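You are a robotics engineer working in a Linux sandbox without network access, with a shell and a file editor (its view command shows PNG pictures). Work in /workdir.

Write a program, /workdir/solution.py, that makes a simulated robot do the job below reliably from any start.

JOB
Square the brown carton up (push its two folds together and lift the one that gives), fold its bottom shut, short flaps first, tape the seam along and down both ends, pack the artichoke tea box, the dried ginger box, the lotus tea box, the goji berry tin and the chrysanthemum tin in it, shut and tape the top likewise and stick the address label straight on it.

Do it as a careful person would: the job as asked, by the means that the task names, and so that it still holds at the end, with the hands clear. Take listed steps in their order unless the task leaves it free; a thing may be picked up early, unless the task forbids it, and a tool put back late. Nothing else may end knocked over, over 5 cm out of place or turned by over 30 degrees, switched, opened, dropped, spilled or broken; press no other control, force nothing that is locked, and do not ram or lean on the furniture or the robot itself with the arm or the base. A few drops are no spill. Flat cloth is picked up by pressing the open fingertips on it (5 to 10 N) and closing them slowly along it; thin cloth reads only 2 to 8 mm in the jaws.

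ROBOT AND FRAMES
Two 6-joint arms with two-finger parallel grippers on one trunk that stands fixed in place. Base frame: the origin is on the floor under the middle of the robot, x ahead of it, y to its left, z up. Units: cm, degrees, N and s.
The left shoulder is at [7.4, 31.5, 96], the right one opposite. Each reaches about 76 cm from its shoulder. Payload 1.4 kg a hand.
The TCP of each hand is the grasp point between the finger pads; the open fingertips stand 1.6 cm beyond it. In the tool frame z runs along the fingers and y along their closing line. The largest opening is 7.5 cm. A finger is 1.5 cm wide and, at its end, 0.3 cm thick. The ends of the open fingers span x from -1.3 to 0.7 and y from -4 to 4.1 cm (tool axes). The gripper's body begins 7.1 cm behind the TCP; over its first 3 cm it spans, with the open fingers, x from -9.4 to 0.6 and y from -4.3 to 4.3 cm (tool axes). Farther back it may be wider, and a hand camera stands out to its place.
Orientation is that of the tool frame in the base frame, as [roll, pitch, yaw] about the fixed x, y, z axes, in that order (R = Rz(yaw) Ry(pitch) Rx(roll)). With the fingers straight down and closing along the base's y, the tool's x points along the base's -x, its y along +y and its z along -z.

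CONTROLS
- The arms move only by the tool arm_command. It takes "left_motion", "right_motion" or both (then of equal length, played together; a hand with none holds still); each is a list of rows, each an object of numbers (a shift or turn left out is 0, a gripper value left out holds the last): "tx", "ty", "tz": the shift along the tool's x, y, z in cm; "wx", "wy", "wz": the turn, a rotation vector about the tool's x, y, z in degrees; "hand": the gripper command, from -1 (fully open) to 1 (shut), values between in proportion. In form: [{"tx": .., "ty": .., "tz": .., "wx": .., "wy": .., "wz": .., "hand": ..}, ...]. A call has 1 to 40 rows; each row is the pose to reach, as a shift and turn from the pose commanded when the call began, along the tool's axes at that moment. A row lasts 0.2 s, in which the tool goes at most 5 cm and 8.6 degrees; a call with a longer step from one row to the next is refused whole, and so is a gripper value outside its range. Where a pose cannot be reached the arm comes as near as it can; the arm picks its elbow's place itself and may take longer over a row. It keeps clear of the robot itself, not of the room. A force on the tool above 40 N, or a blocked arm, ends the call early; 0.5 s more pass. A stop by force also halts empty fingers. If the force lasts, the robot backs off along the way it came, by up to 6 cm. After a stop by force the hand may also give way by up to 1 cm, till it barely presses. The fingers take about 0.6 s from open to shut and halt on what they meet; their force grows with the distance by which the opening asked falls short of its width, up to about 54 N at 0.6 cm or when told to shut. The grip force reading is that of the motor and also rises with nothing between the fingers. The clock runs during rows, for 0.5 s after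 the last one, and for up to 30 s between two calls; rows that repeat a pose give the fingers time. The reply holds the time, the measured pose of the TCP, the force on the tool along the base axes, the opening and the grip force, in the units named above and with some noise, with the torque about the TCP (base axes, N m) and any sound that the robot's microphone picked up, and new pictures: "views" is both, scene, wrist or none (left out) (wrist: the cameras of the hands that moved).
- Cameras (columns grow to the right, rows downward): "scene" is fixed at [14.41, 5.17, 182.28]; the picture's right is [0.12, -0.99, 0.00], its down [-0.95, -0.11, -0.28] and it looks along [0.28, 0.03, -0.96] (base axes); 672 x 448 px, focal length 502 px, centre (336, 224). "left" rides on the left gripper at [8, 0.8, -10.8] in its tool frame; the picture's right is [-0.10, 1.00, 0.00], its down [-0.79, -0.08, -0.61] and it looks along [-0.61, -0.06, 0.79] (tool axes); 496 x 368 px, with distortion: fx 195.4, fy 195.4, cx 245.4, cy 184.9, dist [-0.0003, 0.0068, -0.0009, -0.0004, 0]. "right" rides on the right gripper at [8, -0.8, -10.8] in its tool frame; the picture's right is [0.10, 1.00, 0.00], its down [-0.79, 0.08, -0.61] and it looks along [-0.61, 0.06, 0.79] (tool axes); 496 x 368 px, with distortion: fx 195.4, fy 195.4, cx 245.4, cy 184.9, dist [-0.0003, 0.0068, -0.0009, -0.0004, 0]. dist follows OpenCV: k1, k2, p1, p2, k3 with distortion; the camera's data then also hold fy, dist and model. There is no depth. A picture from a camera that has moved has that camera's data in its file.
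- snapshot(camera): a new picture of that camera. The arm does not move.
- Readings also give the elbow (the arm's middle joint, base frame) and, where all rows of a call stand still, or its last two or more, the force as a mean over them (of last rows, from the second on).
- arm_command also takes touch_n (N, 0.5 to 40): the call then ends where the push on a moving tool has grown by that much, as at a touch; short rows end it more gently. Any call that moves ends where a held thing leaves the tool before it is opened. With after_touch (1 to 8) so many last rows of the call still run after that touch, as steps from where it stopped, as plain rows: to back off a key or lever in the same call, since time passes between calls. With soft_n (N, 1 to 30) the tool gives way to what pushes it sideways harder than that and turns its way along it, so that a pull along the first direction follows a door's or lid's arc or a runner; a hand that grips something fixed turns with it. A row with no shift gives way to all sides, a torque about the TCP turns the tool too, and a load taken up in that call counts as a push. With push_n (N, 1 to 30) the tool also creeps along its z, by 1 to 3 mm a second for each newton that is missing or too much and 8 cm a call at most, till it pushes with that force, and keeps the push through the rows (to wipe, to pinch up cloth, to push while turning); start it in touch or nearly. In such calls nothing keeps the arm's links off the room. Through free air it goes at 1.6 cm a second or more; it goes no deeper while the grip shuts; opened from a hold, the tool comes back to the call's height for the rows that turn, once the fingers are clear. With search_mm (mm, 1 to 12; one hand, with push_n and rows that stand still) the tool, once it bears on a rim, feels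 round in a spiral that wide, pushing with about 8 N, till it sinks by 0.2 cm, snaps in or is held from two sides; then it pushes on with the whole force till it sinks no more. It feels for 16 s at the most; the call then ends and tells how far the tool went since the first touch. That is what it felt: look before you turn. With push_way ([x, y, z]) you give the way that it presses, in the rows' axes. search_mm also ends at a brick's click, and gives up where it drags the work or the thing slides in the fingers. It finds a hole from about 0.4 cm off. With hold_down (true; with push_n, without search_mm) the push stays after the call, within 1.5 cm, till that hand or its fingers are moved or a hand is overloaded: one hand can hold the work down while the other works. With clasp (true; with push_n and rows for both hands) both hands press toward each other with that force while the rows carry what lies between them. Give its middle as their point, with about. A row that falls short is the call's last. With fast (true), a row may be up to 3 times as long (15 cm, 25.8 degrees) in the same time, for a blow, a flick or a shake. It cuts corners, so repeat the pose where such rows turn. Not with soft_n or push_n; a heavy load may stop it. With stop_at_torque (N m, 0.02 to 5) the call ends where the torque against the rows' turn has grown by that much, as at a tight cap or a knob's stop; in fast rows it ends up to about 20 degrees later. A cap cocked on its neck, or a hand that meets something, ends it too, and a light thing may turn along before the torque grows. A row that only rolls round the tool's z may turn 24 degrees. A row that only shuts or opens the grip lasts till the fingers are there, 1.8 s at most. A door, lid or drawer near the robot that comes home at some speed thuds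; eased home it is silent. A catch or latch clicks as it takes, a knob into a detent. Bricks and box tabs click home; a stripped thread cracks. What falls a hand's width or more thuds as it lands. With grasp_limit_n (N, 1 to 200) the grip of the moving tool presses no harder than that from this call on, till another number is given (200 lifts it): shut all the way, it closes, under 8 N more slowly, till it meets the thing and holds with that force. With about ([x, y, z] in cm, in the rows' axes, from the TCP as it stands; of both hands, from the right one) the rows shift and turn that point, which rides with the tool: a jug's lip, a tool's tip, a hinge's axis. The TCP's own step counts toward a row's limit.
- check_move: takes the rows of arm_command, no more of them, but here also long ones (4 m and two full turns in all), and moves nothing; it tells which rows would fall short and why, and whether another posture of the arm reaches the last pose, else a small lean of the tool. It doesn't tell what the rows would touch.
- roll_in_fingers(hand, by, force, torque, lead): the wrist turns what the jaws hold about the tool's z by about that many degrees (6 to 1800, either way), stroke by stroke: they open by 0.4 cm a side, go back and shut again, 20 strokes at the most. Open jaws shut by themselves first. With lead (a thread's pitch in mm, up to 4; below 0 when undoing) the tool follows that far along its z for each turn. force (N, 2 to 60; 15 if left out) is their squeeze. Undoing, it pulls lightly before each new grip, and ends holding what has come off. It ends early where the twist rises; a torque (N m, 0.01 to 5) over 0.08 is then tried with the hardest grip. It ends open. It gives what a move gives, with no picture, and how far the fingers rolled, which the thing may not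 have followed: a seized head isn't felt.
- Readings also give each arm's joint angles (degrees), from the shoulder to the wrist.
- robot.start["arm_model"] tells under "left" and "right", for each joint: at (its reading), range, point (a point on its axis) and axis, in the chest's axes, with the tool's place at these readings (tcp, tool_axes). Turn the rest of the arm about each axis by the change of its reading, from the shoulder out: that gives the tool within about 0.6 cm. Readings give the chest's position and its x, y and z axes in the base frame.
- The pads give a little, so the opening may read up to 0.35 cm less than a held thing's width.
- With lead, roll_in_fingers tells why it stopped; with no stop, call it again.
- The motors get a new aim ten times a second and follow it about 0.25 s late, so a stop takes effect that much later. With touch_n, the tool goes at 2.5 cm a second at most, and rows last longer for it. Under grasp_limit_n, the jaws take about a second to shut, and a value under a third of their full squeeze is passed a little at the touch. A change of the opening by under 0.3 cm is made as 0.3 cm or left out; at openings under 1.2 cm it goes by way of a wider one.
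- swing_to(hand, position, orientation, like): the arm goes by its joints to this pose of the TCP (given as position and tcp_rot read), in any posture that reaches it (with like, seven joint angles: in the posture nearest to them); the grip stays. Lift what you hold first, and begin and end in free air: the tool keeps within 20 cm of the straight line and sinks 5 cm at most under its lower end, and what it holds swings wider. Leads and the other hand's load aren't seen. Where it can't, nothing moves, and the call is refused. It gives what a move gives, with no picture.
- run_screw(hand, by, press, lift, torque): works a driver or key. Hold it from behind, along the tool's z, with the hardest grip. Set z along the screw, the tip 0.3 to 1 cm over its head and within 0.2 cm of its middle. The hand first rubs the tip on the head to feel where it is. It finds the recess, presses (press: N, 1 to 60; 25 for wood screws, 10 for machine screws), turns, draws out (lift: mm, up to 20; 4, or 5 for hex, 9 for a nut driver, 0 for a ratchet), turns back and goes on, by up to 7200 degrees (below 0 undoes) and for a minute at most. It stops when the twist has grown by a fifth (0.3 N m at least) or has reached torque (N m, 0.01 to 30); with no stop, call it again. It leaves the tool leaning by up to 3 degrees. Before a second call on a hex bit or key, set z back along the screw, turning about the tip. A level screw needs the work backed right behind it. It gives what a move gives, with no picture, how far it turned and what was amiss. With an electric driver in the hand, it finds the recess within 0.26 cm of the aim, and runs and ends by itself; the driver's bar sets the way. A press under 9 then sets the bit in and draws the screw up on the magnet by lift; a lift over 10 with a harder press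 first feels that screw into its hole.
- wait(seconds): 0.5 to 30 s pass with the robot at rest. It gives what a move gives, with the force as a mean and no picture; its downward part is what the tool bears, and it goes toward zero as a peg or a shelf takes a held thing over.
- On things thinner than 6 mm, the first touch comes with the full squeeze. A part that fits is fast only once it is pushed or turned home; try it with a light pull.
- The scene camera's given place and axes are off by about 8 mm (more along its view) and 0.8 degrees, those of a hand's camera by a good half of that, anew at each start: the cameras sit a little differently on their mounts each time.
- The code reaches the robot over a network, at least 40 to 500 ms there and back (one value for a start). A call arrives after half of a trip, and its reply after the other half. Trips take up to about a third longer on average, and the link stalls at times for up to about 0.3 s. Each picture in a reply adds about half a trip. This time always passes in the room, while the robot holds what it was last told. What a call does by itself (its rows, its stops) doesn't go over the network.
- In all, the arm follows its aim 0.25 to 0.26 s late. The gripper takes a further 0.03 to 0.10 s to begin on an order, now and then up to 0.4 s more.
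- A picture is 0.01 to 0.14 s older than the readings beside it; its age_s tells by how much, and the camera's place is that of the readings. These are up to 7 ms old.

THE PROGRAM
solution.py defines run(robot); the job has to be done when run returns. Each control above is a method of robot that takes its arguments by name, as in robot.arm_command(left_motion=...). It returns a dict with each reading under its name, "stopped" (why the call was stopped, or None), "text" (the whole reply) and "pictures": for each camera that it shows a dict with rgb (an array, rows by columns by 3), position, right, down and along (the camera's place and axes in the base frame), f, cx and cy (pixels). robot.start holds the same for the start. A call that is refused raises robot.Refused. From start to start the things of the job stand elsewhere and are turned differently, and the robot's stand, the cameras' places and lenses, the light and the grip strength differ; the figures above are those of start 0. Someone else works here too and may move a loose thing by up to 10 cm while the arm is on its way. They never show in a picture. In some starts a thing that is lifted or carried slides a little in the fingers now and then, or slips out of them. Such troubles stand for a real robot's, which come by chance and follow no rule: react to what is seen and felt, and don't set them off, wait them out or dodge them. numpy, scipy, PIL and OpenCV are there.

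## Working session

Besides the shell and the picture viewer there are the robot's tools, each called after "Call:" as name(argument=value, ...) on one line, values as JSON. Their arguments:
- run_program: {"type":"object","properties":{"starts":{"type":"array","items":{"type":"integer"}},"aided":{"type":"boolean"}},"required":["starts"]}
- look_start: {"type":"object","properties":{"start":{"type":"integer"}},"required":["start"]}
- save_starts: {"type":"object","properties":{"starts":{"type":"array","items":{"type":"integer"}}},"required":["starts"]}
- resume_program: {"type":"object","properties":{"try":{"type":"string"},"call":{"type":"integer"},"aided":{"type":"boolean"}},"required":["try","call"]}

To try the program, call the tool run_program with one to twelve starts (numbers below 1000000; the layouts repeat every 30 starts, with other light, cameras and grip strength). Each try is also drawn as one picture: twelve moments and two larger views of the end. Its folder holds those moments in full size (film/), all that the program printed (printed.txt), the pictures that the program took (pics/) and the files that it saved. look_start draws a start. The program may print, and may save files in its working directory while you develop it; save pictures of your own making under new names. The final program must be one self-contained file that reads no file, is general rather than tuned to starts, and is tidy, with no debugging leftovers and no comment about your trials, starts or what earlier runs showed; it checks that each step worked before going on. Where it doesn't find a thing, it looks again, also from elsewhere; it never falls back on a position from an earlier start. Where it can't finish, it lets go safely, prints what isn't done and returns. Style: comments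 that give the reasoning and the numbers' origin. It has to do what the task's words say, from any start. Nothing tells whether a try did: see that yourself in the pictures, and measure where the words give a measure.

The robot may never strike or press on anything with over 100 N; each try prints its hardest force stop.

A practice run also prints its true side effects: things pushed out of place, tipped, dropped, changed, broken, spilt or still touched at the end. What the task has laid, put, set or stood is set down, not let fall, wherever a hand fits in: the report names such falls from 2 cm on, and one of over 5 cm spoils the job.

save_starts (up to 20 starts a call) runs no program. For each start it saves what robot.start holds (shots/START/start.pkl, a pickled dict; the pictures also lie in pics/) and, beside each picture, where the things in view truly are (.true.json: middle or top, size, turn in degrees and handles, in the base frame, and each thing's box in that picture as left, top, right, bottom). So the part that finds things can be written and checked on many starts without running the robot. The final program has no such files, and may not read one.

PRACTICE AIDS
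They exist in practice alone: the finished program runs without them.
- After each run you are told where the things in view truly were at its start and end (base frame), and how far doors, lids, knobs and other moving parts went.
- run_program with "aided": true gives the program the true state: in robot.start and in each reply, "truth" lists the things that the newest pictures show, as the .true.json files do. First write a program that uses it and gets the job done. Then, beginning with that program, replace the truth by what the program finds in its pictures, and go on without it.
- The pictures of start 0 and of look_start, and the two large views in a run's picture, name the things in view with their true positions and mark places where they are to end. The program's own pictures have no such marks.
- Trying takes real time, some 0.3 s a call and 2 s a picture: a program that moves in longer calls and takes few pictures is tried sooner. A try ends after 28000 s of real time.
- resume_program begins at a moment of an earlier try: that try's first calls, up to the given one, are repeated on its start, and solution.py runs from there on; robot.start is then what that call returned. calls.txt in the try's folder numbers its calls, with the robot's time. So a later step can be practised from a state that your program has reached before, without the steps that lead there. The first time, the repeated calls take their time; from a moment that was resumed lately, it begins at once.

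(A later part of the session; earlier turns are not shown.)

```bash
cd /workdir; cat src/e_see.py
```

```text
# ---------------------------------------------------------------- pictures

# Colours are points (log red/green, log green/blue) after white balance. Glare and print draw a colour toward grey
# and shade deepens it, so each is a sector of that plane: its direction, half its width, and its least strength.
WOOD = vec(0.30, 0.37)
COLOURS = dict(green=(137, 22, 0.15), pink=(-18, 9, 0.2), red=(11, 9, 0.45), yellow=(82, 5, 0.85), orange=(62, 5, 0.85))


def soft(v):
    """A smooth step from 0 to 1 about v = 0."""
    return 0.5 + 0.5 * np.tanh(v)


class View:
    """One picture with, for each material, how much each pixel looks like it."""

    def __init__(self, name, picture, cast=(0, 0)):
        self.read = Pose(picture['position'], nearest_rotation(np.column_stack([picture[k] for k in ('right', 'down', 'along')])))
        self.f, self.centre = picture['f'], vec(picture['cx'], picture['cy'])
        self.dist = picture.get('dist', np.zeros(5))
        self.rgb = cv2.GaussianBlur(picture['rgb'].astype(np.float32), (0, 0), 0.7) + 6
        log = np.log(cv2.GaussianBlur(self.rgb, (0, 0), 0.8))
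        self.light = log.mean(2) - np.percentile(log.mean(2), 97)
        self.chroma = log[..., :2] - log[..., 1:]
        self.name, self.cast, self.maps = name, cast, {}
        self.hidden = np.zeros((math.ceil(log.shape[0] / 6), math.ceil(log.shape[1] / 6)), bool)  # by the arms, in cells of 6 pixels

    def project(self, camera, points):
        """Pixels of points; those behind the camera or far outside the picture go to (-99, -99)."""
        local = camera.inv() @ points
        ahead = local[..., 2:] > 0.55 * np.linalg.norm(local[..., :2], axis=-1, keepdims=True) + 0.5
        flat = local[..., :2] / np.where(ahead, local[..., 2:], 1e3)
        r2 = (flat ** 2).sum(-1, keepdims=True)
        k1, k2, p1, p2, k3 = self.dist
        flat = flat * (1 + r2 * (k1 + r2 * (k2 + r2 * k3)) + 2 * flat @ [[p2], [p1]]) + r2 * vec(p2, p1)
        return np.where(ahead, flat * self.f + self.centre, -99)

    def inside(self, pixels, margin=3):
        return ((pixels > margin) & (pixels < vec(*self.light.shape[::-1]) - 1 - margin)).all(-1)

    def hide(self, camera, balls, parts):
        rows, columns = np.indices(self.hidden.shape) * 6 + 2.5
        flat = (np.c_[columns.ravel(), rows.ravel()] - self.centre) / self.f
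        points = camera @ np.c_[flat * (1 - self.dist[1] * (flat ** 2).sum(1, keepdims=True) ** 2), np.ones(len(flat))]
        hidden = behind_balls(balls, camera.p, points) | np.isfinite(entries(parts, camera.p, points).min(1))
        self.hidden = cv2.dilate(hidden.reshape(self.hidden.shape).astype(np.uint8), np.ones((3, 3))) > 0

    def free(self, pixels):
        cells = np.clip(pixels // 6, 0, np.array(self.hidden.shape[::-1]) - 1).astype(int)
        return ~self.hidden[cells[..., 1], cells[..., 0]]

    def colour_cast(self):
        """From the table, which is most of the brown in front of the robot, and the least yellow of it."""
        pixels = self.project(self.read, np.array([[(x, y, TABLE) for x in range(32, 80)] for y in range(-40, 40)]))
        chroma = sample(self.chroma, pixels)[self.inside(pixels) & (sample(self.light, pixels) > -2)]
        chroma = chroma[np.linalg.norm(chroma - WOOD, axis=1) < 0.2]
        yellowness = chroma[:, 1] - chroma[:, 0]
        return np.median(chroma[yellowness <= np.percentile(yellowness, 70)], 0) - WOOD

    def map(self, material):
        if material not in self.maps:
            chroma, lit = self.chroma - self.cast, soft((self.light + 2.5) / 0.25)
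            if material in ('card', 'wood'):
                yellower = cv2.GaussianBlur(chroma[..., 1] - chroma[..., 0], (0, 0), 1) - (WOOD[1] - WOOD[0])
                like = soft((0.13 - abs(yellower - 0.04)) / 0.03) * soft((chroma.sum(2) - 0.38) / 0.06) * lit
                if material == 'card':  # it is yellower than the table by 0.07, but less so in the light that the table throws back
                    like = np.maximum(like * (0.45 + 0.55 * soft((yellower - 0.03) / 0.025)), self.map('orange'))  # or it is taped
            elif material == 'white':
                like = soft((0.19 - np.linalg.norm(chroma, axis=2)) / 0.05) * soft((self.light + 0.55) / 0.2)
            elif material in ('dark', 'finger'):
                like = np.maximum(soft((0.42 - np.linalg.norm(chroma, axis=2)) / 0.12) * soft((-0.9 - self.light) / 0.3), 1 - lit)
            else:
                hue, half, least = COLOURS[material]
                strength, off = np.linalg.norm(chroma, axis=2), abs(wrap(np.degrees(np.arctan2(chroma[..., 1], chroma[..., 0])) - hue))
                like = soft((0.05 + strength * np.radians(half - off)) / 0.04) * soft((strength - least + 0.5 * np.minimum(self.light + 1.3, 0)) / 0.08)
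            self.maps[material] = like.astype(np.float32)
        return self.maps[material]


def sample(image, pixels):
    """The picture's values at a table of pixels."""
    if not pixels.size:
        return np.zeros(pixels.shape[:2] + image.shape[2:])
    return cv2.remap(image, pixels.astype(np.float32), None, cv2.INTER_LINEAR, borderMode=cv2.BORDER_REPLICATE)


class Solid:
    """A convex body in its own axes: the planes of its faces, and its edges with the faces that meet in them."""

    def __init__(self, corners):
        hull = ConvexHull(corners)
        self.planes = np.unique(hull.equations.round(4) + 0.0, axis=0)
        pairs = [(i, k, j) for i, around in enumerate(hull.neighbors) for k, j in enumerate(around)
                 if i < j and hull.equations[i, :3] @ hull.equations[j, :3] < 0.9999]
        self.ends = hull.points[[np.delete(hull.simplices[i], k) for i, k, _ in pairs]]
        self.faces = hull.equations[[[i, j] for i, _, j in pairs]]


@functools.lru_cache(None)
def cuboid(*size):
    return Solid(np.array(list(itertools.product(*[(-s / 2, s / 2) for s in size]))))


def prism(outline, low, high):
    return Solid(np.array([(x, y, z) for x, y in outline for z in (low, high)]))


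def cylinder(radius, low, high):
    return prism([(1.006 * radius * cos(a), 1.006 * radius * sin(a)) for a in range(0, 360, 15)], low, high)


# A solid at a pose. One without a material only hides what lies behind it.
Part = collections.namedtuple('Part', 'solid pose material owner', defaults=[None])


def entries(parts, eye, points):
    """Where the rays from the eye through the points enter each part, as a share of the way (inf: never)."""
    normals = np.vstack([part.solid.planes[:, :3] @ part.pose.R.T for part in parts])
    heights = np.concatenate([part.solid.planes @ np.r_[part.pose.inv() @ eye, 1] for part in parts])
    first = np.cumsum([0] + [len(part.solid.planes) for part in parts[:-1]])
    rates = (points - eye) @ normals.T + 1e-12
    shares = -heights / rates
    enter = np.maximum.reduceat(np.where(rates < 0, shares, -np.inf), first, 1)
    leave = np.minimum.reduceat(np.where(rates > 0, shares, np.inf), first, 1)
    return np.where((enter < leave) & (enter > 0), enter, np.inf)


def behind_balls(balls, eye, points):
    rays, centres = points - eye, balls[:, :3] - eye
    along = rays / np.linalg.norm(rays, axis=1, keepdims=True) @ centres.T
    return (((centres ** 2).sum(1) - along ** 2 < balls[:, 3] ** 2) & (along > 0)).any(1)


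class Outline:
    """Points on the parts' visible contours in one view, about every 6 pixels."""

    def __init__(self, view, camera, parts, everywhere=False):
        eye, rows = camera.p, []
        for k, part in enumerate(parts):
            facing = part.solid.faces @ np.r_[part.pose.inv() @ eye, 1] > 0
            contour = (facing[:, 0] != facing[:, 1]) & bool(part.material)
            ends = part.pose @ part.solid.ends[contour]
            rows.append(np.c_[ends.reshape(-1, 6), part.solid.faces[contour, :, :3].sum(1) @ part.pose.R.T, np.full(len(ends), k)])
        rows = np.vstack(rows)
        counts = np.ceil(np.linalg.norm(rows[:, 3:6] - rows[:, :3], axis=1) / 0.35).astype(int)
        shares = np.concatenate([(np.arange(n) + 0.5) / n for n in counts])[:, None]
        rows = np.repeat(rows, counts, 0)
        points = rows[:, :3] + shares * (rows[:, 3:6] - rows[:, :3])
        pixels = view.project(camera, points)
        steps = np.linalg.norm(view.project(camera, points + (rows[:, 3:6] - rows[:, :3]) / np.repeat(counts, counts)[:, None]) - pixels, axis=1)
        keep = view.inside(pixels) & (np.diff(np.cumsum(np.minimum(steps, 6)) // 6, prepend=0) > 0)
        rows, points, pixels = rows[keep], points[keep], pixels[keep]
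        outward = np.cross(rows[:, 3:6] - rows[:, :3], points - eye)
        outward *= (np.sign((outward * rows[:, 6:9]).sum(1)) / np.linalg.norm(outward, axis=1))[:, None]
        normals = (outward @ camera.R)[:, :2]
        scale = view.f / (camera.inv() @ points)[:, 2] / np.linalg.norm(normals, axis=1)  # pixels per cm
        own = rows[:, 9].astype(int)
        behind = entries(parts, eye, points + outward * (2.5 / scale)[:, None])
        keep = (behind.min(1) > 1 - 0.6 / np.linalg.norm(points - eye, axis=1)) & (entries(parts, eye, points + 0.02 * outward).min(1) > 0.995)
        materials = np.array([str(part.material) for part in parts])
        inner = np.isfinite(behind.min(1)) & (materials[behind.argmin(1)] == materials[own])  # the same material lies behind
        keep &= np.where(materials[own] == 'finger', ~inner, view.free(pixels) | everywhere)
        self.part, self.points, self.pixels, self.outward, self.scale = own[keep], points[keep], pixels[keep], outward[keep], scale[keep]
        self.normals = (normals / np.linalg.norm(normals, axis=1, keepdims=True))[keep]
        self.material, self.inner = materials[self.part], inner[keep]

    def match(self, view, reach):
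        """The four best edges in the picture across each point: their offsets in pixels, and strengths from 0 to 1."""
        steps = np.arange(-reach - 4, reach + 5)
        lines = self.pixels[:, None] + steps[:, None] * self.normals[:, None]
        aside = 1.5 * self.normals[:, None, ::-1] * [1, -1]
        colour = sum(sample(view.rgb, lines + k * aside) for k in (-1, 0, 1))
        change = (colour[:, 5:-3] - colour[:, 3:-5]) / (colour[:, 5:-3] + colour[:, 3:-5] + 60)
        contrast = np.sqrt(change.mean(2) ** 2 + 12 * change.var(2))
        slope = np.linalg.norm(colour[:, 5:-3] - colour[:, 3:-5], axis=2) * np.sqrt(contrast / (abs(change.mean(2)) + 0.3 * contrast + 1e-6))
        like = np.zeros(lines.shape[:2])
        for material in set(self.material):
            like[self.material == material] = sample(view.map(material), lines[self.material == material])
        within, beyond = (like[:, :-8] + like[:, 1:-7] + like[:, 2:-6]) / 3, (like[:, 6:-2] + like[:, 7:-1] + like[:, 8:]) / 3
        strength = contrast ** 2 / (contrast ** 2 + 0.04 ** 2) * np.where(self.inner[:, None], 0.6 * np.maximum(within, beyond), within * (1 - 0.8 * beyond))
        before, here, after = slope[:, :-2], slope[:, 1:-1], slope[:, 2:]
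        free = view.inside(lines[:, 5:-5], 1) & (view.free(lines[:, 5:-5]) | (self.material == 'finger')[:, None])
        strength = strength[:, 1:-1] * ((here >= before) & (here > after) & free)
        offsets = steps[5:-5] + 0.5 * (before - after) / np.minimum(before + after - 2 * here, -1e-6)
        best = np.argsort(-strength, 1)[:, :4]
        return np.clip(np.take_along_axis(offsets, best, 1), -reach, reach), np.take_along_axis(strength, best, 1)
```

```bash
cd /workdir; cat src/e_fit.py
```

```text
# ---------------------------------------------------------------- finding things, and the arms' own errors

CAMERAS = ('scene', *SIDES)
GOODS_COLOURS = dict(zip(GOODS, ('green', 'orange', 'pink', 'red', 'yellow')))
SHAPES = {
    'table': [Part(prism(TABLE_OUTLINE, -2.9, 0), Pose(), 'wood'), Part(cuboid(16, 18, 6), Pose([51, -14, 3]), None)],  # with the ornament on it
    'instruction board': [Part(cuboid(*BOARD), BOARD_LEAN, 'white')],
    'tape gun': [Part(cylinder(3.8, -0.05, 0.05), Pose([-10.55, 5.85, 2.45]), 'red'), Part(cylinder(5.33, -2.4, 2.4), Pose([-10.55, 5.85, 0]), 'orange'),
                 Part(cuboid(12.9, 2, 2.85), Pose([-23, 3.1, 0]), 'red'), Part(cuboid(6.8, 4.4, 5.4), Pose([-2.1, 0.9, 0]), None)],
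    'label feeder': [Part(cuboid(*FEEDER), Pose(), 'dark')],
    'address label': [Part(cuboid(*LABEL), Pose(), 'white')],
    **{name: [Part(cuboid(*BOX) if size is BOX else cylinder(TIN[0] / 2, -2, 2), Pose(), GOODS_COLOURS[name])] for name, size in GOODS.items()}}
# The pointed end of a finger, from its inner face, and the rest of the hand, which hides what lies behind it.
FINGER = [(1.55, 0.6, -0.55, 0.26), (-0.7, 0.6, -2.25, 0.67), (-3.2, 0.6, -4, 1.64)]  # sections: z, x of the front and the rear, thickness
FINGERS = [(sign, Solid(np.array([corner for z, front, rear, thick in piece for corner in ((front, 0, z), (rear, 0, z), (front, sign * thick, z))])))
           for sign in (1, -1) for piece in zip(FINGER, FINGER[1:])]
PALM = Part(cuboid(10.2, 11.5, 14), Pose([-4.3, 0, -10.1]), None)


TINS = [name for name, size in GOODS.items() if size is TIN]
# Each thing's height over the table, and the turns to try in a search.
LOOSE = {'tape gun': (GUN_HALF, np.arange(-180, 180, 8)), 'address label': (LABEL_TOP - TABLE, np.arange(-84, 85, 12)),
         **{name: (BOARD_TOP - TABLE + 2, np.zeros(1) if name in TINS else np.arange(-90, 90, 15)) for name in GOODS}}
SLIDE = vec(0.5, 0.1, 0.5, 1, 3, 1)  # how a thing may sit in the fingers: their pads fix three of its six freedoms


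def moved(pose, by):
    """A pose shifted (cm) and turned about its own origin (degrees)."""
    return Pose(pose.p + by[:3], turn(by[3:6]) @ pose.R)


def on_table(shift, yaw, lift=0):
    """A doubt of a thing that stands on something."""
    return vec(shift, shift, lift, 0, 0, yaw)


def carton_doubt(shift, yaw, shear=0.5, flaps=0):
    return np.r_[on_table(shift, yaw), shear, np.broadcast_to(flaps, 4)]


class Eyes:
    """Fits the outlines of known shapes to the pictures. One Kalman filter estimates all at once: the things'
    places, how each camera sits on its mount, and what the joints' readings are off by. A hand's camera
    sees its own fingers, so it ties the true fingertips to the things."""

    def __init__(self, robot, arms, world):
        self.robot, self.arms, self.world = robot, arms, world
        self.casts = {}
        self.mount = {s: arms.read[s].inv() @ View(s, robot.start['pictures'][s]).read for s in SIDES}
        self.skew = {name: np.zeros(6) for name in CAMERAS}
        self.slots, self.cov = {}, np.zeros((0, 0))
        self.views, self.seen, self.postures, self.left_out = [], {}, {}, set()
        self.doubt('scene', (0.8, 0.8, 1.6, 0.8, 0.8, 0.8))
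        for side in SIDES:
            self.doubt(side, (0.4, 0.4, 0.9, 0.5, 0.5, 0.5))
            self.doubt(side + ' arm', (1.5, 1.5, 1.8, 2.2, 2, 1.8))
        # The fingers start wide open, which tells how far away the camera sits.
        self.fit([View(s, robot.start['pictures'][s]) for s in SIDES], (14, 6, 4))

    # ------------------------------------------------------------ what is estimated

    def doubt(self, name, sigma, anew=False):
        """Add to the uncertainty of something, or start it anew."""
        if name not in self.slots:
            self.slots[name] = len(self.cov) + np.arange(len(sigma))
            self.cov = np.pad(self.cov, (0, len(sigma)))
        slot = self.slots[name]
        if anew:
            self.settle(slot)
        self.cov[slot, slot] += np.square(sigma)

    def settle(self, slot):
        self.cov[slot], self.cov[:, slot] = 0, 0

    def nudge(self, name, by):
        if name in CAMERAS:
            self.skew[name] = self.skew[name] + by
        elif name.endswith(' arm'):
            self.arms.fault[name[:-4]] = self.arms.fault[name[:-4]] + by
        elif name == 'carton':  # as any thing, and then its shear and its upper flaps
            carton = self.world.carton
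            carton.place = moved(carton.place, by)
            floor, carton.shear = carton.floor, carton.shear + by[6]
            carton.place = floor @ Pose(-WIDE / 2 * cos(carton.shear) * Y)
            for wall, angle in zip(OUT, by[7:]):
                carton.flaps['upper', wall] += angle * (carton.flaps['upper', wall] != 90)  # a shut one stays shut
        elif name in self.world.holder:
            self.world.places[name] = moved(Pose(), by) @ self.world.places[name]
        elif name in self.world.places:
            self.world.places[name] = moved(self.world.places[name], by)

    def parts(self, name):
        world = self.world
        if name == 'carton':
            plates = world.carton.as_seen() if world.carton else {}
            return [Part(cuboid(*2 * plate.half), plate.pose, 'card', name) for key, plate in plates.items() if key not in self.left_out]
        if name in SIDES:
            place, half = self.arms.pose(name), self.arms.width(name) / 2
            shapes = [Part(solid, Pose(sign * half * Y), 'finger') for sign, solid in FINGERS] + [PALM]
        else:
            place, shapes = self.place(name), SHAPES[name]
        return [Part(part.solid, place @ part.pose, part.material, name) for part in shapes]

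    def camera(self, view):
        nominal = view.read if view.name == 'scene' else self.arms.pose(view.name) @ self.mount[view.name]
        return nominal @ moved(Pose(), self.skew[view.name])

    def everything(self, view):
        """Only a hand's own camera is near enough to make out its fingers."""
        return [part for name in ['carton', *self.world.places] + [view.name] * (view.name in SIDES) for part in self.parts(name)]

    # ------------------------------------------------------------ fitting

    def take(self, *cameras):
        arms, self.views = self.arms, []
        for name in cameras:
            reply = self.robot.snapshot(camera=name)
            trace(self.arms, 'snapshot', reply); dump(pic=name, n=DEV['n'], tag='', expect=expected(self.world))  #D
            view = View(name, reply['pictures'][name])
            if name in SIDES:  # the arm may have crept since its last reading
                arms.read[name] = view.read @ self.mount[name].inv()
            if name not in self.casts:
                self.casts[name] = view.colour_cast()
            view.cast = self.casts[name]
            self.hide_arms(view)
            self.views.append(view)
        return self.views

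    def hide_arms(self, view):
        arms, camera = self.arms, self.camera(view)
        balls = np.vstack([arms.chain[s].body(arms.chain[s].solve([arms.pose(s)]), hand_balls(arms.width(s)))[0] for s in SIDES if s != view.name])
        view.hide(camera, balls, [part for s in SIDES for part in self.parts(s)])

    def rates(self, view):
        """How fast each part moves past the camera with each number of the filter, as a twist about the base's origin."""
        def frames(name):
            owners = {name, name[:-4], *(held for held, side in self.world.holder.items() if name == side + ' arm')}
            return [self.camera(view)] + [part.pose for owner in present if owner in owners for part in self.parts(owner)], owners

        parts = self.everything(view)
        present, rates = list(dict.fromkeys(part.owner for part in parts)), np.zeros((len(parts), 6, len(self.cov)))
        for name, slot in self.slots.items():
            before, owners = frames(name)
            for k in np.flatnonzero(self.cov[slot, slot]):
                step = 0.01 * np.eye(len(slot))[k]
                self.nudge(name, step)
                after, _ = frames(name)
                self.nudge(name, -step)
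                spins = np.array([b.R @ a.R.T for a, b in zip(before, after)])[:, [2, 0, 1], [1, 2, 0]]
                twists = np.c_[[b.p - a.p for a, b in zip(before, after)] - np.cross(spins, [a.p for a in before]), spins] / 0.01
                rates[[part.owner in owners for part in parts], :, slot[k]] = twists[1:]
                rates[:, :, slot[k]] -= twists[0]
        return rates

    def measure(self, view, rates, reach):
        """For each point of the outlines: how it moves with the filter's numbers, the edges near it, and how much it counts."""
        self.hide_arms(view)
        parts = self.everything(view)
        outline = Outline(view, self.camera(view), parts)
        lever = np.c_[outline.outward, np.cross(outline.points, outline.outward)] * outline.scale[:, None]
        noise = np.hypot(0.7, 0.1 * outline.scale)  # pixels: the picture's, and a millimetre of the shapes'
        worth = 1 / (2 + np.bincount(outline.part)[outline.part] / 12)  # the points of one part err alike
        owners = np.array([part.owner for part in parts])[outline.part]
        return (np.einsum('ni,nij->nj', lever, rates[outline.part]), *outline.match(view, reach), noise, worth, owners, outline.inner)

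    def fit(self, views, reaches=(26, 9, 4)):
        """Each point takes the edge that suits best, first loosely and then ever more strictly."""
        rates, total = [self.rates(view) for view in views], np.zeros(len(self.cov))
        for reach in reaches:
            slopes, offsets, strengths, noise, worth, owners, inner = map(
                np.concatenate, zip(*[self.measure(view, rate, reach) for view, rate in zip(views, rates)]))
            spread = np.minimum(((slopes @ self.cov) * slopes).sum(1), (reach / 2.2) ** 2)
            step = np.zeros(len(total))
            for loose in (1, 1, 0.6, 0.35, 0.2, 0.1, 0.05, 0, 0):
                variance = noise ** 2 + loose * spread
                chances = strengths * np.exp(-(offsets - (slopes @ step)[:, None]) ** 2 / (3 * variance[:, None]))
                shares = chances / (0.12 + chances.sum(1, keepdims=True)) * (worth / variance)[:, None]
                gain = np.linalg.solve(np.eye(len(total)) + self.cov @ (slopes.T * shares.sum(1) @ slopes), self.cov)
                step = gain @ (slopes.T @ ((shares * offsets).sum(1) + shares.sum(1) * (slopes @ total))) - total
            total += step
            for name, slot in self.slots.items():
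                self.nudge(name, step[slot])
        self.cov = (gain + gain.T) / 2
        found, counts = np.minimum(chances.max(1) / 0.35, 1), np.where(inner, 0.3, 1)
        self.seen = {name: (found @ (counts * (owners == name)), counts[owners == name].sum()) for name in set(owners)}

    def fit_all(self, views, reach=26):
        """The scene camera goes first: it errs least, and brings the hands' cameras within reach of the right edges."""
        self.fit([view for view in views if view.name == 'scene'] or views, (reach, 5))
        self.fit(views, (max(reach, 14), 8, 4))

    def quality(self, name):
        """The share of a thing's outline that the last fit found, marked down where little of it is in view."""
        found, points = self.seen.get(name, (0, 0))
        return found / (points + 4)

    def evidence(self):
        """An outline in the right place is found to about 0.72 of its length, and one in a wrong place to about 0.38."""
        return sum(found - 0.55 * points for found, points in self.seen.values())

    def search(self, views, name, shifts, changes):
        """Move a thing to where its material lies within its outline and not beyond. Tries each change at each shift."""
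        anchor, best = self.parts(name)[0].pose.p, (-np.inf, None)
        for change in changes:
            self.nudge(name, change)
            parts = self.parts(name)
            ways = shifts + (anchor - parts[0].pose.p) * (name != 'carton' and name not in self.world.holder)
            scores = np.zeros(len(ways))
            for view in views:
                camera = self.camera(view)
                outline = Outline(view, camera, parts, everywhere=True)
                outer = np.flatnonzero(~outline.inner)
                stride = len(outer) // 50 + 1
                outer = outer[::stride]
                for material in set(outline.material[outer]):
                    pick = outer[outline.material[outer] == material]
                    within, beyond = (view.project(camera, ways[:, None] + outline.points[pick] + gap * outline.outward[pick]) for gap in (-0.8, 0.8))
                    clear = view.inside(within) & view.inside(beyond) & view.free(within) & view.free(beyond)
                    scores += stride * ((sample(view.map(material), within) ** 2 - sample(view.map(material), beyond) ** 2 - 0.2) * clear).sum(1)
            self.nudge(name, -change)
            if scores.max() > best[0]:
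                best = scores.max(), change + np.pad(ways[scores.argmax()], (0, len(change) - 3))
        self.nudge(name, best[1])

    def sweep(self, views, name, angles, within=200):
        """Search the table for a thing, wherever its material shows and no other thing accounts for that."""
        part = self.parts(name)[0]
        others = [other for other in self.everything(views[0]) if other.owner not in (name, 'label feeder', 'carton') and other.material != 'wood']
        points = self.world.places['table'] @ (grid(32, 54) + [30, -52, part.pose.p[2] - TABLE])
        shows = np.zeros(len(points), bool)
        for view in views:
            camera = self.camera(view)
            pixels = view.project(camera, points)
            like = sample(view.map(part.material), pixels.reshape(65, -1, 2))
            shows |= ((cv2.dilate(like, np.ones((3, 3))).ravel() > 0.7) & view.inside(pixels) & view.free(pixels)
                      & np.isinf(entries(others, camera.p, points).min(1)))
        for block in self.world.room(without=(name, 'label feeder')):
            shows &= block.gap(np.c_[points, np.full(len(points), 2)][:, None]) > (0 if part.material == 'orange' else -4)
        shifts, size = points[shows] - part.pose.p, len(self.slots[name])
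        self.search(views, name, np.vstack([0 * X, shifts[np.linalg.norm(shifts, axis=1) < within]]), turns(angles, size))
        self.search(views, name, grid(1.5, 1.5, 0.5), turns((-6, -3, 0, 3, 6), size))

    def save(self):
        return copy.deepcopy((self.world.carton, self.world.places, self.skew, self.arms.fault, self.slots, self.cov, self.seen))

    def restore(self, state):
        self.world.carton, self.world.places, self.skew, self.arms.fault, self.slots, self.cov, self.seen = copy.deepcopy(state)

    # ------------------------------------------------------------ looking

    def survey(self):
        """Find everything: the big things from above, which sets the hands' cameras right, and then the small
        ones in all pictures, since the arms hide some from above. Gives the names of those not found."""
        world, views = self.world, self.take(*CAMERAS)
        world.carton, world.places = None, {'table': spot(28, 50, 0)}
        self.doubt('table', on_table(2, 1.5), anew=True)
        self.search(views[:1], 'table', grid(16, 16), turns((0,)))
        middle = world.places['table'] @ Pose([25, -52, 0])
        world.places['instruction board'] = middle @ Pose(13 * X)
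        self.doubt('instruction board', on_table(1.5, 4), anew=True)
        self.search(views[:1], 'instruction board', grid(12, 12), turns(range(-16, 17, 4)))
        world.carton = Carton(middle @ Pose(-9 * X))
        self.doubt('carton', carton_doubt(1.5, 5), anew=True)
        self.sweep(views[:1], 'carton', range(-48, 49, 6))
        self.fit(views[:1])
        self.fit(views[1:])
        for name, (height, _) in LOOSE.items():
            world.places[name] = middle + height * Z
            self.find(views, name)
        self.fit(views, (12, 6, 4))
        return [name for name in ('table', 'carton', *LOOSE) if not self.sure(name)]

    def find(self, views, name, within=200):
        place = self.world.places[name]
        self.doubt(name, on_table(1.2, 8 * (name not in TINS)), anew=True)
        self.sweep(views, name, LOOSE[name][1] - (wrap(yaw_of(self.world.places[name]), 180) if name == 'address label' else 0), within)
        if name in GOODS and within < 200 and place.gap(self.world.places[name])[0] > 3:  # it may be off the cutting board now
            self.doubt(name, on_table(0, 0, 0.4))
        if name == 'address label' and abs(self.world.places[name].p[2] - LABEL_TOP) < 1:
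            self.world.places['label feeder'] = self.world.places[name] @ FEEDER_PLACE
            self.doubt('label feeder', on_table(1.2, 5), anew=True)

    def sure(self, name):
        """Well matched, and by edges that fix its turn (the gun's round roll alone does not)."""
        yaw = self.slots[name][5]
        return self.quality(name) > (0.5 if name == 'carton' else 0.42) and self.cov[yaw, yaw] < (5 if name in GOODS else 2) ** 2

    def place(self, name):
        place, holder = self.world.places[name], self.world.holder.get(name)
        return self.arms.pose(holder) @ place if holder else place

    def look(self, name, views, enough, searches, guesses=()):
        """Fit everything from where it is believed to be, first to the nearest edges and then to farther ones too, and
        again after each guess. Unless the thing then matches well enough, also after each search. Keep the best."""
        for side in SIDES:  # the joints' errors change with the posture, by up to 0.6 degrees
            posture = np.array(self.arms.reply[side + '_joint angles'])
            self.doubt(side + ' arm', np.full(6, min(0.6, 0.1 + norm(posture - self.postures.get(side, posture)) / 150)))
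            self.postures[side] = posture
        before, results = self.save(), []
        for change, reach in [(None, 6), (None, 26)] + [(change, 14) for change in (*guesses, *searches)]:
            if change in searches and self.quality(name) > enough:
                break
            self.restore(before)
            if change:
                change(views)
            self.fit_all(views, reach)
            handicap = 0.035 * self.seen.get(name, (0, 0))[1] * bool(change)  # things mostly stay where they are
            results.append((self.evidence() - handicap, len(results), self.save()))
            self.restore(max(results)[2])
        DEV['second'] = '%d/%d' % (max(results)[1], len(results))  #D

    def accept(self, name, before):
        """A fit that failed would mislead the next one."""
        if not self.sure(name):
            DEV['second'] += ' NO q%.2f %s ' % (self.quality(name), off_truth(self.world.carton) if name == 'carton' else '')  #D
            self.restore(before)
            self.seen = {}
        return self.sure(name)

    def look_at(self, name, *cameras, within=15):
        """Someone may have moved it by 10 cm."""
        self.doubt(name, on_table(0.7, 5 * (name not in TINS)))
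        before = self.save()
        self.look(name, self.take(*cameras), 0.86, [lambda views: self.find(views, name, within)])
        return self.accept(name, before)

    def look_at_held(self, name, *cameras):
        slides = np.array([(x, 0, z, 0, angle, 0) for x in range(-3, 4) for z in (-1, 0, 1) for angle in range(-24, 25, 8)], float)
        self.doubt(name, SLIDE, anew=True)
        before = self.save()
        self.look(name, self.take(*cameras), 0.6, [lambda views: self.search(views, name, np.zeros((1, 3)), slides)])
        return self.accept(name, before)

    def look_at_carton(self, others=(), scan=(), within=11):
        """others: the other states that it may be in. scan: the flaps that may stand at any angle."""
        def suppose(state, views, search=False):
            self.world.carton = state.copy()
            self.doubt('carton', carton_doubt(1, 4, 0.5 if state.shut else 3, 4), anew=True)
            if search:
                self.search(views, 'carton', grid(within, within), turns(range(-48, 49, 6), 11))
                self.search(views, 'carton', grid(1.5, 1.5, 0.5), turns((-4, -2, 0, 2, 4), 11))

        carton, guesses, before, views = self.world.carton.copy(), [], self.save(), self.take(*CAMERAS)
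        if scan:
            sprung = carton.copy()
            sprung.set_flaps(SPRUNG, *[wall for wall in ('near', 'far') if wall in scan and carton.flaps['upper', wall] > 72])
            guesses = [functools.partial(self.scan_flaps, scan)] + [functools.partial(suppose, sprung)] * (sprung.flaps != carton.flaps)
        suppose(carton, views)
        self.look('carton', views, 0.62, [functools.partial(suppose, state, search=True) for state in (carton, *others)], guesses)
        best = self.world.carton.copy()
        if self.quality('carton') < 0.62 or best.place.gap(carton.place)[0] > 3:  # it has parallel edges some 2 cm apart, and the fit may have caught the wrong ones
            suppose(best, views)
            self.look('carton', views, 0.68, [functools.partial(suppose, best.copy(place=best.place @ Pose(2.2 * out))) for out in OUT.values()])
        self.settle(self.slots['carton'][7:])  # the hands will move the flaps
        return self.accept('carton', before)

    def scan_flaps(self, walls, views):
        """Fit the carton without these flaps, and then try each at every angle."""
        def score(wall, angle):
            flaps['upper', wall], total = angle, 0
            for view in views:
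                outline = Outline(view, self.camera(view), self.parts('carton'))
                offsets, strengths = outline.match(view, 6)
                total += (np.minimum((strengths * np.exp(-(offsets / 3.5) ** 2)).max(1) / 0.35, 1) - 0.5) @ np.where(outline.inner, 0.3, 1)
            return total

        self.world.carton.set_flaps(0, *walls)
        self.left_out = {('upper', wall) for wall in walls}
        self.fit_all(views, 14)
        flaps = self.world.carton.flaps
        for wall in walls:
            self.left_out.discard(('upper', wall))
            flaps['upper', wall] = max(range(-14, 91, 8), key=functools.partial(score, wall))
        self.settle(self.slots['carton'][7:])
        self.doubt('carton', carton_doubt(0.3, 1, 0, 4))

    def shows(self, material, points, normal):
        """How much points on a surface look like a material in the last pictures; NaN where none shows them well."""
        like = np.full(len(points), np.nan)
        for view in self.views:
            camera = self.camera(view)
            pixels, rays = view.project(camera, points), camera.p - points
            shown = (view.inside(pixels) & view.free(pixels) & (rays @ normal > 0.25 * np.linalg.norm(rays, axis=1))
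                     & (entries(self.everything(view), camera.p, points + 0.3 * normal).min(1) > 1))
            like = np.fmax(like, np.where(shown, sample(view.map(material), pixels[None])[0], np.nan))
        return like


def grid(span_x, span_y, step=1.0):
    return np.array([(x, y, 0) for x in np.arange(-span_x, span_x + 0.01, step) for y in np.arange(-span_y, span_y + 0.01, step)])


def turns(angles, size=6):
    return np.outer(angles, np.eye(size)[5])
```

```bash
cd /workdir; cat src/a_geom.py src/b_arm.py src/c_move.py
```

```text
import collections
import copy
import functools
import itertools
import math
import re

import cv2
import numpy as np
from scipy.spatial import ConvexHull
from scipy.spatial.transform import Rotation

SIDES = ('left', 'right')
X, Y, Z = np.eye(3)


def vec(*v):
    return np.array(v, float)


def norm(v):
    return float(np.linalg.norm(v))


def unit(v):
    return np.asarray(v, float) / norm(v)


def sin(deg):
    return math.sin(math.radians(deg))


def cos(deg):
    return math.cos(math.radians(deg))


def wrap(deg, period=360):
    return (deg + period / 2) % period - period / 2


def heading(v):
    return math.degrees(math.atan2(v[1], v[0]))


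def turn(v):
    """Rotation matrix of a rotation vector in degrees."""
    return cv2.Rodrigues(np.radians(np.asarray(v, float)))[0]


def turn_of(R):
    return np.degrees(Rotation.from_matrix(R).as_rotvec())


def nearest_rotation(M):
    u, _, vt = np.linalg.svd(M)
    return u @ vt


def frame(z, y):
    """Axes with z as given and y as near to the given one as it can be."""
    z = unit(z)
    x = unit(np.cross(y, z))
    return np.column_stack([x, np.cross(z, x), z])


def tool(yaw=0, pitch=0, roll=0, spin=0):
    """Fingers down, then spun about themselves, raised to point ahead (pitch),
    leaned to point to the left (roll) and turned about the vertical (yaw)."""
    return turn(yaw * Z) @ turn(roll * X) @ turn(-pitch * Y) @ frame(-Z, Y) @ turn(spin * Z)


class Pose:
    """A place and its axes; 'a @ b' is b, given in a's axes."""

    def __init__(self, p=(0, 0, 0), R=None):
        self.p = np.array(p, float)
        self.R = np.eye(3) if R is None else R
        self.push = None

    def pushing(self, force, at=None):
        """This pose for a hand that is to push with a force (in the pose's outer axes) at a point of the tool."""
        pose = Pose(self.p, self.R)
        pose.push = (np.asarray(force, float), TIP if at is None else at)
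        return pose

    def __matmul__(self, other):
        if isinstance(other, Pose):
            pose = Pose(self.p + self.R @ other.p, self.R @ other.R)
            pose.push = other.push and (self.R @ other.push[0], other.push[1])
            return pose
        return self.p + np.asarray(other, float) @ self.R.T

    def __add__(self, shift):
        return Pose(self.p + shift, self.R)

    def __sub__(self, shift):
        return Pose(self.p - shift, self.R)

    def inv(self):
        return Pose(-self.R.T @ self.p, self.R.T)

    def toward(self, other, share):
        return Pose(self.p + share * (other.p - self.p), self.R @ turn(share * turn_of(self.R.T @ other.R)))

    def gap(self, other):
        return norm(other.p - self.p), norm(turn_of(self.R.T @ other.R))


TIP = vec(0, 0, 1.6)  # the fingertips in the tool frame


def tip_at(point, R):
    return Pose(point - R @ TIP, R)


# ---------------------------------------------------------------- the arms' shape and reach

JOINTS = [0, 1, 3, 4, 5, 6]  # the third of the seven readings belongs to no joint
SQUARE = vec(0, 0, 90, 0, 90, 0)  # the posture with the upper arm upright and the rest pointing ahead
WRIST = vec(-4.45, 0, -16.7)  # where the last two axes cross, in the tool frame (arm model)


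def beads(a, b, radius, count):
    """Balls (x, y, z, radius) in a row."""
    return np.c_[np.linspace(a, b, count), np.full(count, radius)]


def hand_balls(opening):
    """The gripper in its tool frame: two wedge-shaped fingers, the body and the camera on its stalk."""
    balls = [beads((8, 0, -10.8), (9, 0, -12.2), 2, 2), beads((1, 0, -13), (6, 0, -13), 1, 3)]
    for s in (1, -1):
        y = s * opening / 2
        balls += [beads((-0.3, y, 1.1), (-0.3, y + s, -6), 0.8, 5), beads((-1.6, y, -0.8), (-7.6, y + s, -6), 0.8, 5),
                  beads((-8.2, 3.4 * s, -7.8), (-0.7, 3.3 * s, -8.3), 1.6, 4), [(-7.9, 3.4 * s, -7.6, 2.2)]]
    return np.vstack(balls)


class Chain:
    """Kinematics of one arm, from the robot's own arm model. Joint angles come in rows."""

    def __init__(self, start, side):
        model, chest = start['arm_model'][side], np.array(start['chest position'])
        self.zero = np.array(model['at'])[JOINTS]
        self.low, self.high = np.array(model['range'])[JOINTS].T
        self.points = np.array(model['point'])[JOINTS] + chest
        self.axes = np.array([unit(model['axis'][j]) for j in JOINTS])
        self.tcp = Pose(np.array(model['tcp']) + chest, nearest_rotation(np.array(model['tool_axes']).T))
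        self.points, self.axes, self.tcp, self.zero = *self.links(SQUARE), self.pose(SQUARE), SQUARE
        _, shoulder, elbow, bend, _, _ = self.points
        wrist = self.tcp @ WRIST
        self.upper, self.fore, self.stub = norm(elbow - shoulder), norm(bend - elbow), norm(wrist - bend)
        self.straight = math.degrees(math.asin((bend - elbow)[2] / self.fore))
        self.low[2] = self.straight + 10  # the elbow keeps some bend, so that it can still give
        # The links as the scene camera shows them, by the joint that each one follows.
        self.balls = {1: beads(shoulder + 9 * Z, elbow, 4.5, 4),
                      2: beads(elbow + [3, 0, 5], bend, 4, 6),
                      3: beads(wrist + 6 * Z, wrist, 3.6, 2),
                      4: beads(wrist + 3 * X, wrist + 6 * X, 3.4, 2)}

    def frames(self, Q):
        """For each joint, how its link has turned and shifted from the square posture."""
        angles = np.radians(np.atleast_2d(Q) - self.zero)[:, :, None, None]
        R, t, frames = np.eye(3), np.zeros(3), []
        for j, (point, axis) in enumerate(zip(self.points, self.axes)):
            K = np.cross(np.eye(3), axis)
            own = np.eye(3) + np.sin(angles[:, j]) * K + (1 - np.cos(angles[:, j])) * (K @ K)
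            t, R = t + (R @ (point - own @ point)[..., None])[..., 0], R @ own
            frames.append((R, t))
        return frames

    def links(self, q):
        frames = self.frames(q)
        return (np.array([R[0] @ point + t[0] for (R, t), point in zip(frames, self.points)]),
                np.array([R[0] @ axis for (R, _), axis in zip(frames, self.axes)]))

    def poses(self, Q):
        return [Pose(t, R) @ self.tcp for R, t in zip(*self.frames(Q)[-1])]

    def pose(self, q):
        return self.poses(q)[0]

    def solve(self, poses):
        """Joint angles for poses, elbow up. A pose too far away gets a straight elbow."""
        R, wrist = np.array([p.R for p in poses]), np.array([p @ WRIST for p in poses]) - self.points[0]
        base = np.arctan2(wrist[:, 1], wrist[:, 0])
        out = np.c_[np.cos(base), np.sin(base), 0 * base]
        along = R[:, :, 2]
        pitch = np.arctan2(-along[:, 2], (along * out).sum(1))
        sway = np.arcsin(np.clip((along * np.cross(Z, out)).sum(1), -1, 1))
        under = -np.sin(pitch)[:, None] * out - np.cos(pitch)[:, None] * Z
        roll = np.arctan2((np.cross(R[:, :, 0], under) * along).sum(1), (R[:, :, 0] * under).sum(1))
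        shoulder = self.points[1] - self.points[0]
        r = np.hypot(*wrist.T[:2]) - shoulder[0] - self.stub * np.cos(pitch)
        z = wrist[:, 2] - shoulder[2] + self.stub * np.sin(pitch)
        bend = np.arccos(np.clip((r * r + z * z - self.upper ** 2 - self.fore ** 2) / (2 * self.upper * self.fore), -1, 1))
        lean = np.arctan2(r, z) - np.arctan2(self.fore * np.sin(bend), self.upper + self.fore * np.cos(bend))
        elbow = bend + math.radians(self.straight)
        sense = np.sign(self.axes[0, 2])  # the two arms count these three joints as mirror images
        return np.degrees(np.c_[sense * base, lean, elbow, pitch - lean - elbow + np.pi / 2, np.pi / 2 - sense * sway, -sense * roll])

    def margin(self, Q):
        """Degrees left to the nearest joint limit."""
        return np.minimum(Q - self.low, self.high - Q).min(-1)

    def body(self, Q, hand):
        """The arm's balls and those given in the tool frame, as (postures, balls, 4)."""
        frames = self.frames(Q)
        parts = [*self.balls.items(), (5, np.c_[self.tcp @ hand[:, :3], hand[:, 3]])]
        centres = np.concatenate([b[:, :3] @ frames[j][0].transpose(0, 2, 1) + frames[j][1][:, None] for j, b in parts], 1)
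        radii = np.concatenate([b[:, 3] for _, b in parts])
        return np.dstack([centres, np.broadcast_to(radii, centres.shape[:2])])


class Block:
    """A box to keep clear of: its middle's pose and its size."""

    def __init__(self, pose, size):
        self.pose, self.half = pose, np.asarray(size, float) / 2

    def gap(self, balls):
        d = abs(self.pose.inv() @ balls[..., :3]) - self.half
        return (np.linalg.norm(np.maximum(d, 0), axis=-1) + np.minimum(d.max(-1), 0) - balls[..., 3]).min(-1)


def gap_between(a, b):
    """The least gap between two sets of balls, posture by posture."""
    squares = (a[..., :3] ** 2).sum(-1)[:, :, None] + (b[..., :3] ** 2).sum(-1)[:, None] - 2 * a[..., :3] @ b[..., :3].transpose(0, 2, 1)
    return (np.sqrt(np.maximum(squares, 0)) - a[:, :, None, 3] - b[:, None, :, 3]).min((1, 2))


# ---------------------------------------------------------------- moving the arms

STIFFNESS = vec(80, 80, 80, 10, 10, 10)  # N m per radian, from how far the tool gives under a known force
ROW_S = 0.2
CLEAR, APART = 3, 7  # gaps kept on the way: to things, and between the arms (the robot itself halts at 5)


class Trouble(Exception):
    """A step has not worked."""


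def other(side):
    return 'right' if side == 'left' else 'left'


class Arms:
    """Moves the arms to poses in the base frame. The joints are soft, so the pose sent (the
    aim) lies beyond the pose wanted (the goal) by what the push and the load will bend them."""

    def __init__(self, robot, obstacles):
        self.robot, self.obstacles, self.reply = robot, obstacles, robot.start
        self.chain = {s: Chain(robot.start, s) for s in SIDES}
        self.fault = {s: np.zeros(6) for s in SIDES}  # what the joints' readings are off by; the cameras find it
        self.read = {s: self.reading(s) for s in SIDES}
        self.goal, self.aim = dict(self.read), dict(self.read)
        self.adrift = set()  # arms whose aim the robot has changed on its own
        self.load = dict.fromkeys(SIDES)  # a weight as an upward force, and its point in the tool frame
        self.held = dict.fromkeys(SIDES, np.zeros((0, 4)))  # balls in the tool frame
        self.dice = np.random.default_rng(0)

    def call(self, control, **args):
        self.reply = getattr(self.robot, control)(**args)
        self.read = {s: self.reading(s) for s in SIDES}
        trace(self, control, self.reply)  #D
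        return self.reply

    def reading(self, side):
        angles = self.reply[side + '_tcp_rot']
        return Pose(self.reply[side + '_position'], Rotation.from_euler('xyz', angles, degrees=True).as_matrix())

    def pose(self, side):
        """Where the tool truly is."""
        chain, q = self.chain[side], np.array(self.reply[side + '_joint angles'])[JOINTS]
        read, true = chain.poses([q, q + self.fault[side]])
        return true @ read.inv() @ self.read[side]

    def tip(self, side):
        return self.pose(side) @ TIP

    def width(self, side):
        return self.reply[side + '_width']

    def hand(self, side):
        return np.vstack([hand_balls(self.width(side)), self.held[side]])

    def balls(self, side, pose):
        return self.chain[side].body(self.chain[side].solve([pose]), self.hand(side))

    def aims(self, side, goals):
        chain, aims = self.chain[side], []
        for goal, q in zip(goals, chain.solve(goals)):
            now, bend = chain.pose(q), -self.fault[side]
            for force, at in filter(None, (goal.push, self.load[side])):
                points, axes = chain.links(q)
                bend = bend + np.degrees(np.cross(axes, (now @ at - points) / 100) @ force / STIFFNESS)
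            aims.append(chain.pose(q + bend) @ now.inv() @ goal)
        return aims

    def move(self, **args):
        if not self.try_move(**args):
            raise Trouble('an arm was held up')

    def try_move(self, speed=20, spin=40, opening=None, late=False, rest=0, **args):
        """Straight lines through the poses given as left= and right= (cm/s, for all or for each; degrees/s), then so
        many rows of rest. The fingers take their opening at once, or late. Tells whether the arms went all the way."""
        goals = {s: args.pop(s) for s in SIDES if s in args}
        goals = {s: [g] if isinstance(g, Pose) else g for s, g in goals.items()}
        ways = {s: self.aims(s, g) for s, g in goals.items()}
        rows = {s: [self.aim[s]] for s in ways}
        for k, pace in enumerate(np.broadcast_to(speed, max(map(len, ways.values())))):
            legs = {s: (rows[s][-1], way[min(k, len(way) - 1)]) for s, way in ways.items()}
            far, round_ = np.max([a.gap(b) for a, b in legs.values()], axis=0)
            count = max(1, math.ceil(max(far / pace, round_ / spin) / ROW_S - 1e-6))
            for s, (a, b) in legs.items():
                rows[s] += [a.toward(b, (i + 1) / count) for i in range(count)]
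        rows = {s: r[1:] + r[-1:] * rest for s, r in rows.items()}
        count = len(next(iter(rows.values())))
        for first in range(0, count, 40):
            part = {s: r[first:first + 40] for s, r in rows.items()}
            reply = self.call('arm_command', **{s + '_motion': [self.row(s, pose, None if late and k < count - 3 else opening)
                                                                for k, pose in enumerate(part[s], first)] for s in part}, **args)
            self.goal.update({s: goals[s][-1] for s in part})
            self.aim.update({s: part[s][-1] for s in part})
            if reply['stopped'] or 'out of reach' in reply['text']:
                for s in SIDES if reply['stopped'] else part:
                    self.lose_aim(s, part.get(s), reply)
                return False
        return True

    def lose_aim(self, side, rows, reply):
        """After a stop the robot keeps both tools where they are; after a row out of reach, it aims about at that row."""
        short = re.search(r'out of reach[^\n]*?row (\d+)', reply['text'])
        self.goal[side] = self.pose(side)
        if short and not reply['stopped']:
            self.aim[side] = rows[min(max(int(short[1]) - 2, 0), len(rows) - 1)]
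        else:
            self.aim[side], = self.aims(side, [self.goal[side]])
        self.adrift.add(side)

    def row(self, side, pose, opening):
        step = self.aim[side].inv() @ pose
        row = dict(zip(('tx', 'ty', 'tz', 'wx', 'wy', 'wz'), map(float, np.r_[step.p, turn_of(step.R)].round(4))))
        if opening and side in opening:
            row['hand'] = float(np.clip(1 - 2 * opening[side] / 7.5, -1, 1))
        return row

    def grip(self, side, opening, **args):
        self.try_move(**{side: self.goal[side]}, opening={side: opening}, rest=2, **args)
        return self.width(side)

    def wait(self, seconds):
        self.call('wait', seconds=seconds)

    def regain_aim(self, side):
        """Rows count from the robot's aim; swing_to sets that outright. Only in free air."""
        aim, = self.aims(side, [self.goal[side]])
        self.adrift.discard(side)
        try:
            self.call('swing_to', hand=side, position=aim.p.tolist(),
                      orientation=Rotation.from_matrix(aim.R).as_euler('xyz', degrees=True).tolist(),
                      like=self.reply[side + '_joint angles'])
            self.aim[side] = aim
        except self.robot.Refused:
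            self.aim[side], = self.aims(side, [self.pose(side)])

    def travel(self, opening=None, **goals):
        """Through free air to these poses, round whatever is in the way; both arms at once where they can.
        The fingers move only at the end, lest they shut on something in passing."""
        for _ in range(3):
            for side in sorted(self.adrift & set(goals)):
                self.regain_aim(side)
            blocks = self.obstacles()
            if len(goals) == 2 and self.together(goals, blocks, opening):
                return
            order = sorted(goals, key=lambda s: -gap_between(self.balls(s, goals[s]), self.balls(other(s), self.goal[other(s)]))[0])
            if all(self.follow({s: self.route(s, goals[s], blocks, self.balls(other(s), self.goal[other(s)]))}, opening) for s in order):
                return
            for side in sorted(self.adrift & set(goals)):
                self.try_move(**{side: self.pose(side) + 2 * Z}, speed=8)
        raise Trouble('an arm cannot get where it has to go')

    def together(self, goals, blocks, opening):
        routes = {s: self.route(s, goals[s], blocks, None) for s in SIDES}
        count = max(rows[-1] for _, rows, _ in routes.values())
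        left, right = (self.chain[s].body(resample(*routes[s][:2], count), self.hand(s)) for s in SIDES)
        gaps = gap_between(left, right)
        return gaps.min() > min(APART, gaps[0], gaps[-1]) - 0.5 and self.follow(routes, opening)

    def follow(self, routes, opening):
        count = max(rows[-1] for _, rows, _ in routes.values())
        ways = {s: self.chain[s].poses(resample(Q, rows, count))[1:-1] + [goal] for s, (Q, rows, goal) in routes.items()}
        return self.try_move(**ways, speed=24, spin=42, opening=opening, late=True)

    def route(self, side, goal, blocks, other_arm):
        """The way on which the joints turn evenly if that is free, else the best of many ways
        over two points in between. Gives postures, the rows it takes to get to each, and the goal."""
        chain, start = self.chain[side], self.goal[side]
        ends = chain.solve([start, goal])
        best = np.linspace(*ends, 4)
        cost, = self.shortfall(side, best[None], blocks, other_arm)
        for spread in (6, 10, 14, 5, 3):
            if cost <= 0:
                break
            shifts = self.dice.normal(0, spread / 2, (40, 2, 3)) + [0, 0, 0.7 * spread]
            if spread > 5:
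                bases = [start.toward(goal, share) for pair in self.dice.uniform(0, 0.35, (40, 2)) for share in (pair[0], 1 - pair[1])]
            else:
                bases, shifts = chain.poses(best[1:3]) * 40, shifts - [0, 0, 0.5 * spread]
            vias = chain.solve([base + shift for base, shift in zip(bases, shifts.reshape(-1, 3))])
            vias = np.clip(vias, chain.low + 4, chain.high - 4).reshape(40, 2, 6)
            ways = np.concatenate([np.tile(ends[0], (40, 1, 1)), vias, np.tile(ends[1], (40, 1, 1))], 1)
            costs = self.shortfall(side, ways, blocks, other_arm)
            pick = np.argmin(costs + 1e-4 * np.linalg.norm(np.diff(ways, axis=1), axis=2).sum(1))
            if costs[pick] < cost:
                best, cost = ways[pick], costs[pick]
        if cost > 0: note('route', side, 'short by %.1f' % cost)  #D
        Q = np.vstack([np.linspace(a, b, 12, endpoint=False) for a, b in zip(best, best[1:])] + [ends[1:]])
        poses = chain.poses(Q)
        steps = [a.gap(b) for a, b in zip(poses, poses[1:])]
        return Q, np.cumsum([0] + [max(far / 4.2, round_ / 7.6, 1e-6) for far, round_ in steps]), goal

    def shortfall(self, side, ways, blocks, other_arm):
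        """By how much each way comes too near to anything. Near its ends it may be as near as they are."""
        shares = np.linspace(0, 1, 9, endpoint=False)[:, None]
        Q = (ways[:, :-1, None] * (1 - shares) + ways[:, 1:, None] * shares).reshape(len(ways), -1, 6)
        Q = np.concatenate([Q, ways[:, -1:]], 1)
        balls = self.chain[side].body(Q.reshape(-1, 6), self.hand(side))[:, 4:]
        gaps = [block.gap(balls) - CLEAR for block in blocks]
        if other_arm is not None:
            gaps.append(gap_between(balls, other_arm) - APART)
        gaps = np.reshape(gaps, (-1, *Q.shape[:2]))
        places = balls[:, :, :3].mean(1).reshape(*Q.shape[:2], 3)
        wanted = np.minimum(0, np.minimum(*(gaps[..., k, None] + 0.1 * np.linalg.norm(places - places[:, k, None], axis=2) for k in (0, -1))))
        return np.maximum(wanted - 0.4 - gaps, 0).max((0, 2))

    def ease(self, side, poses, blocks, hand):
        """How comfortable poses are: the gap to things in cm, or less if a joint is near its end (8 degrees count 1 cm)."""
        chain = self.chain[side]
        Q = chain.solve(poses)
        balls = chain.body(Q, hand)[:, 4:]
        return np.min([chain.margin(Q) / 8] + [block.gap(balls) for block in blocks], axis=0)


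def resample(Q, rows, count):
    at = np.linspace(0, rows[-1], max(2, math.ceil(count) + 1))
    return np.column_stack([np.interp(at, rows, q) for q in Q.T])
```

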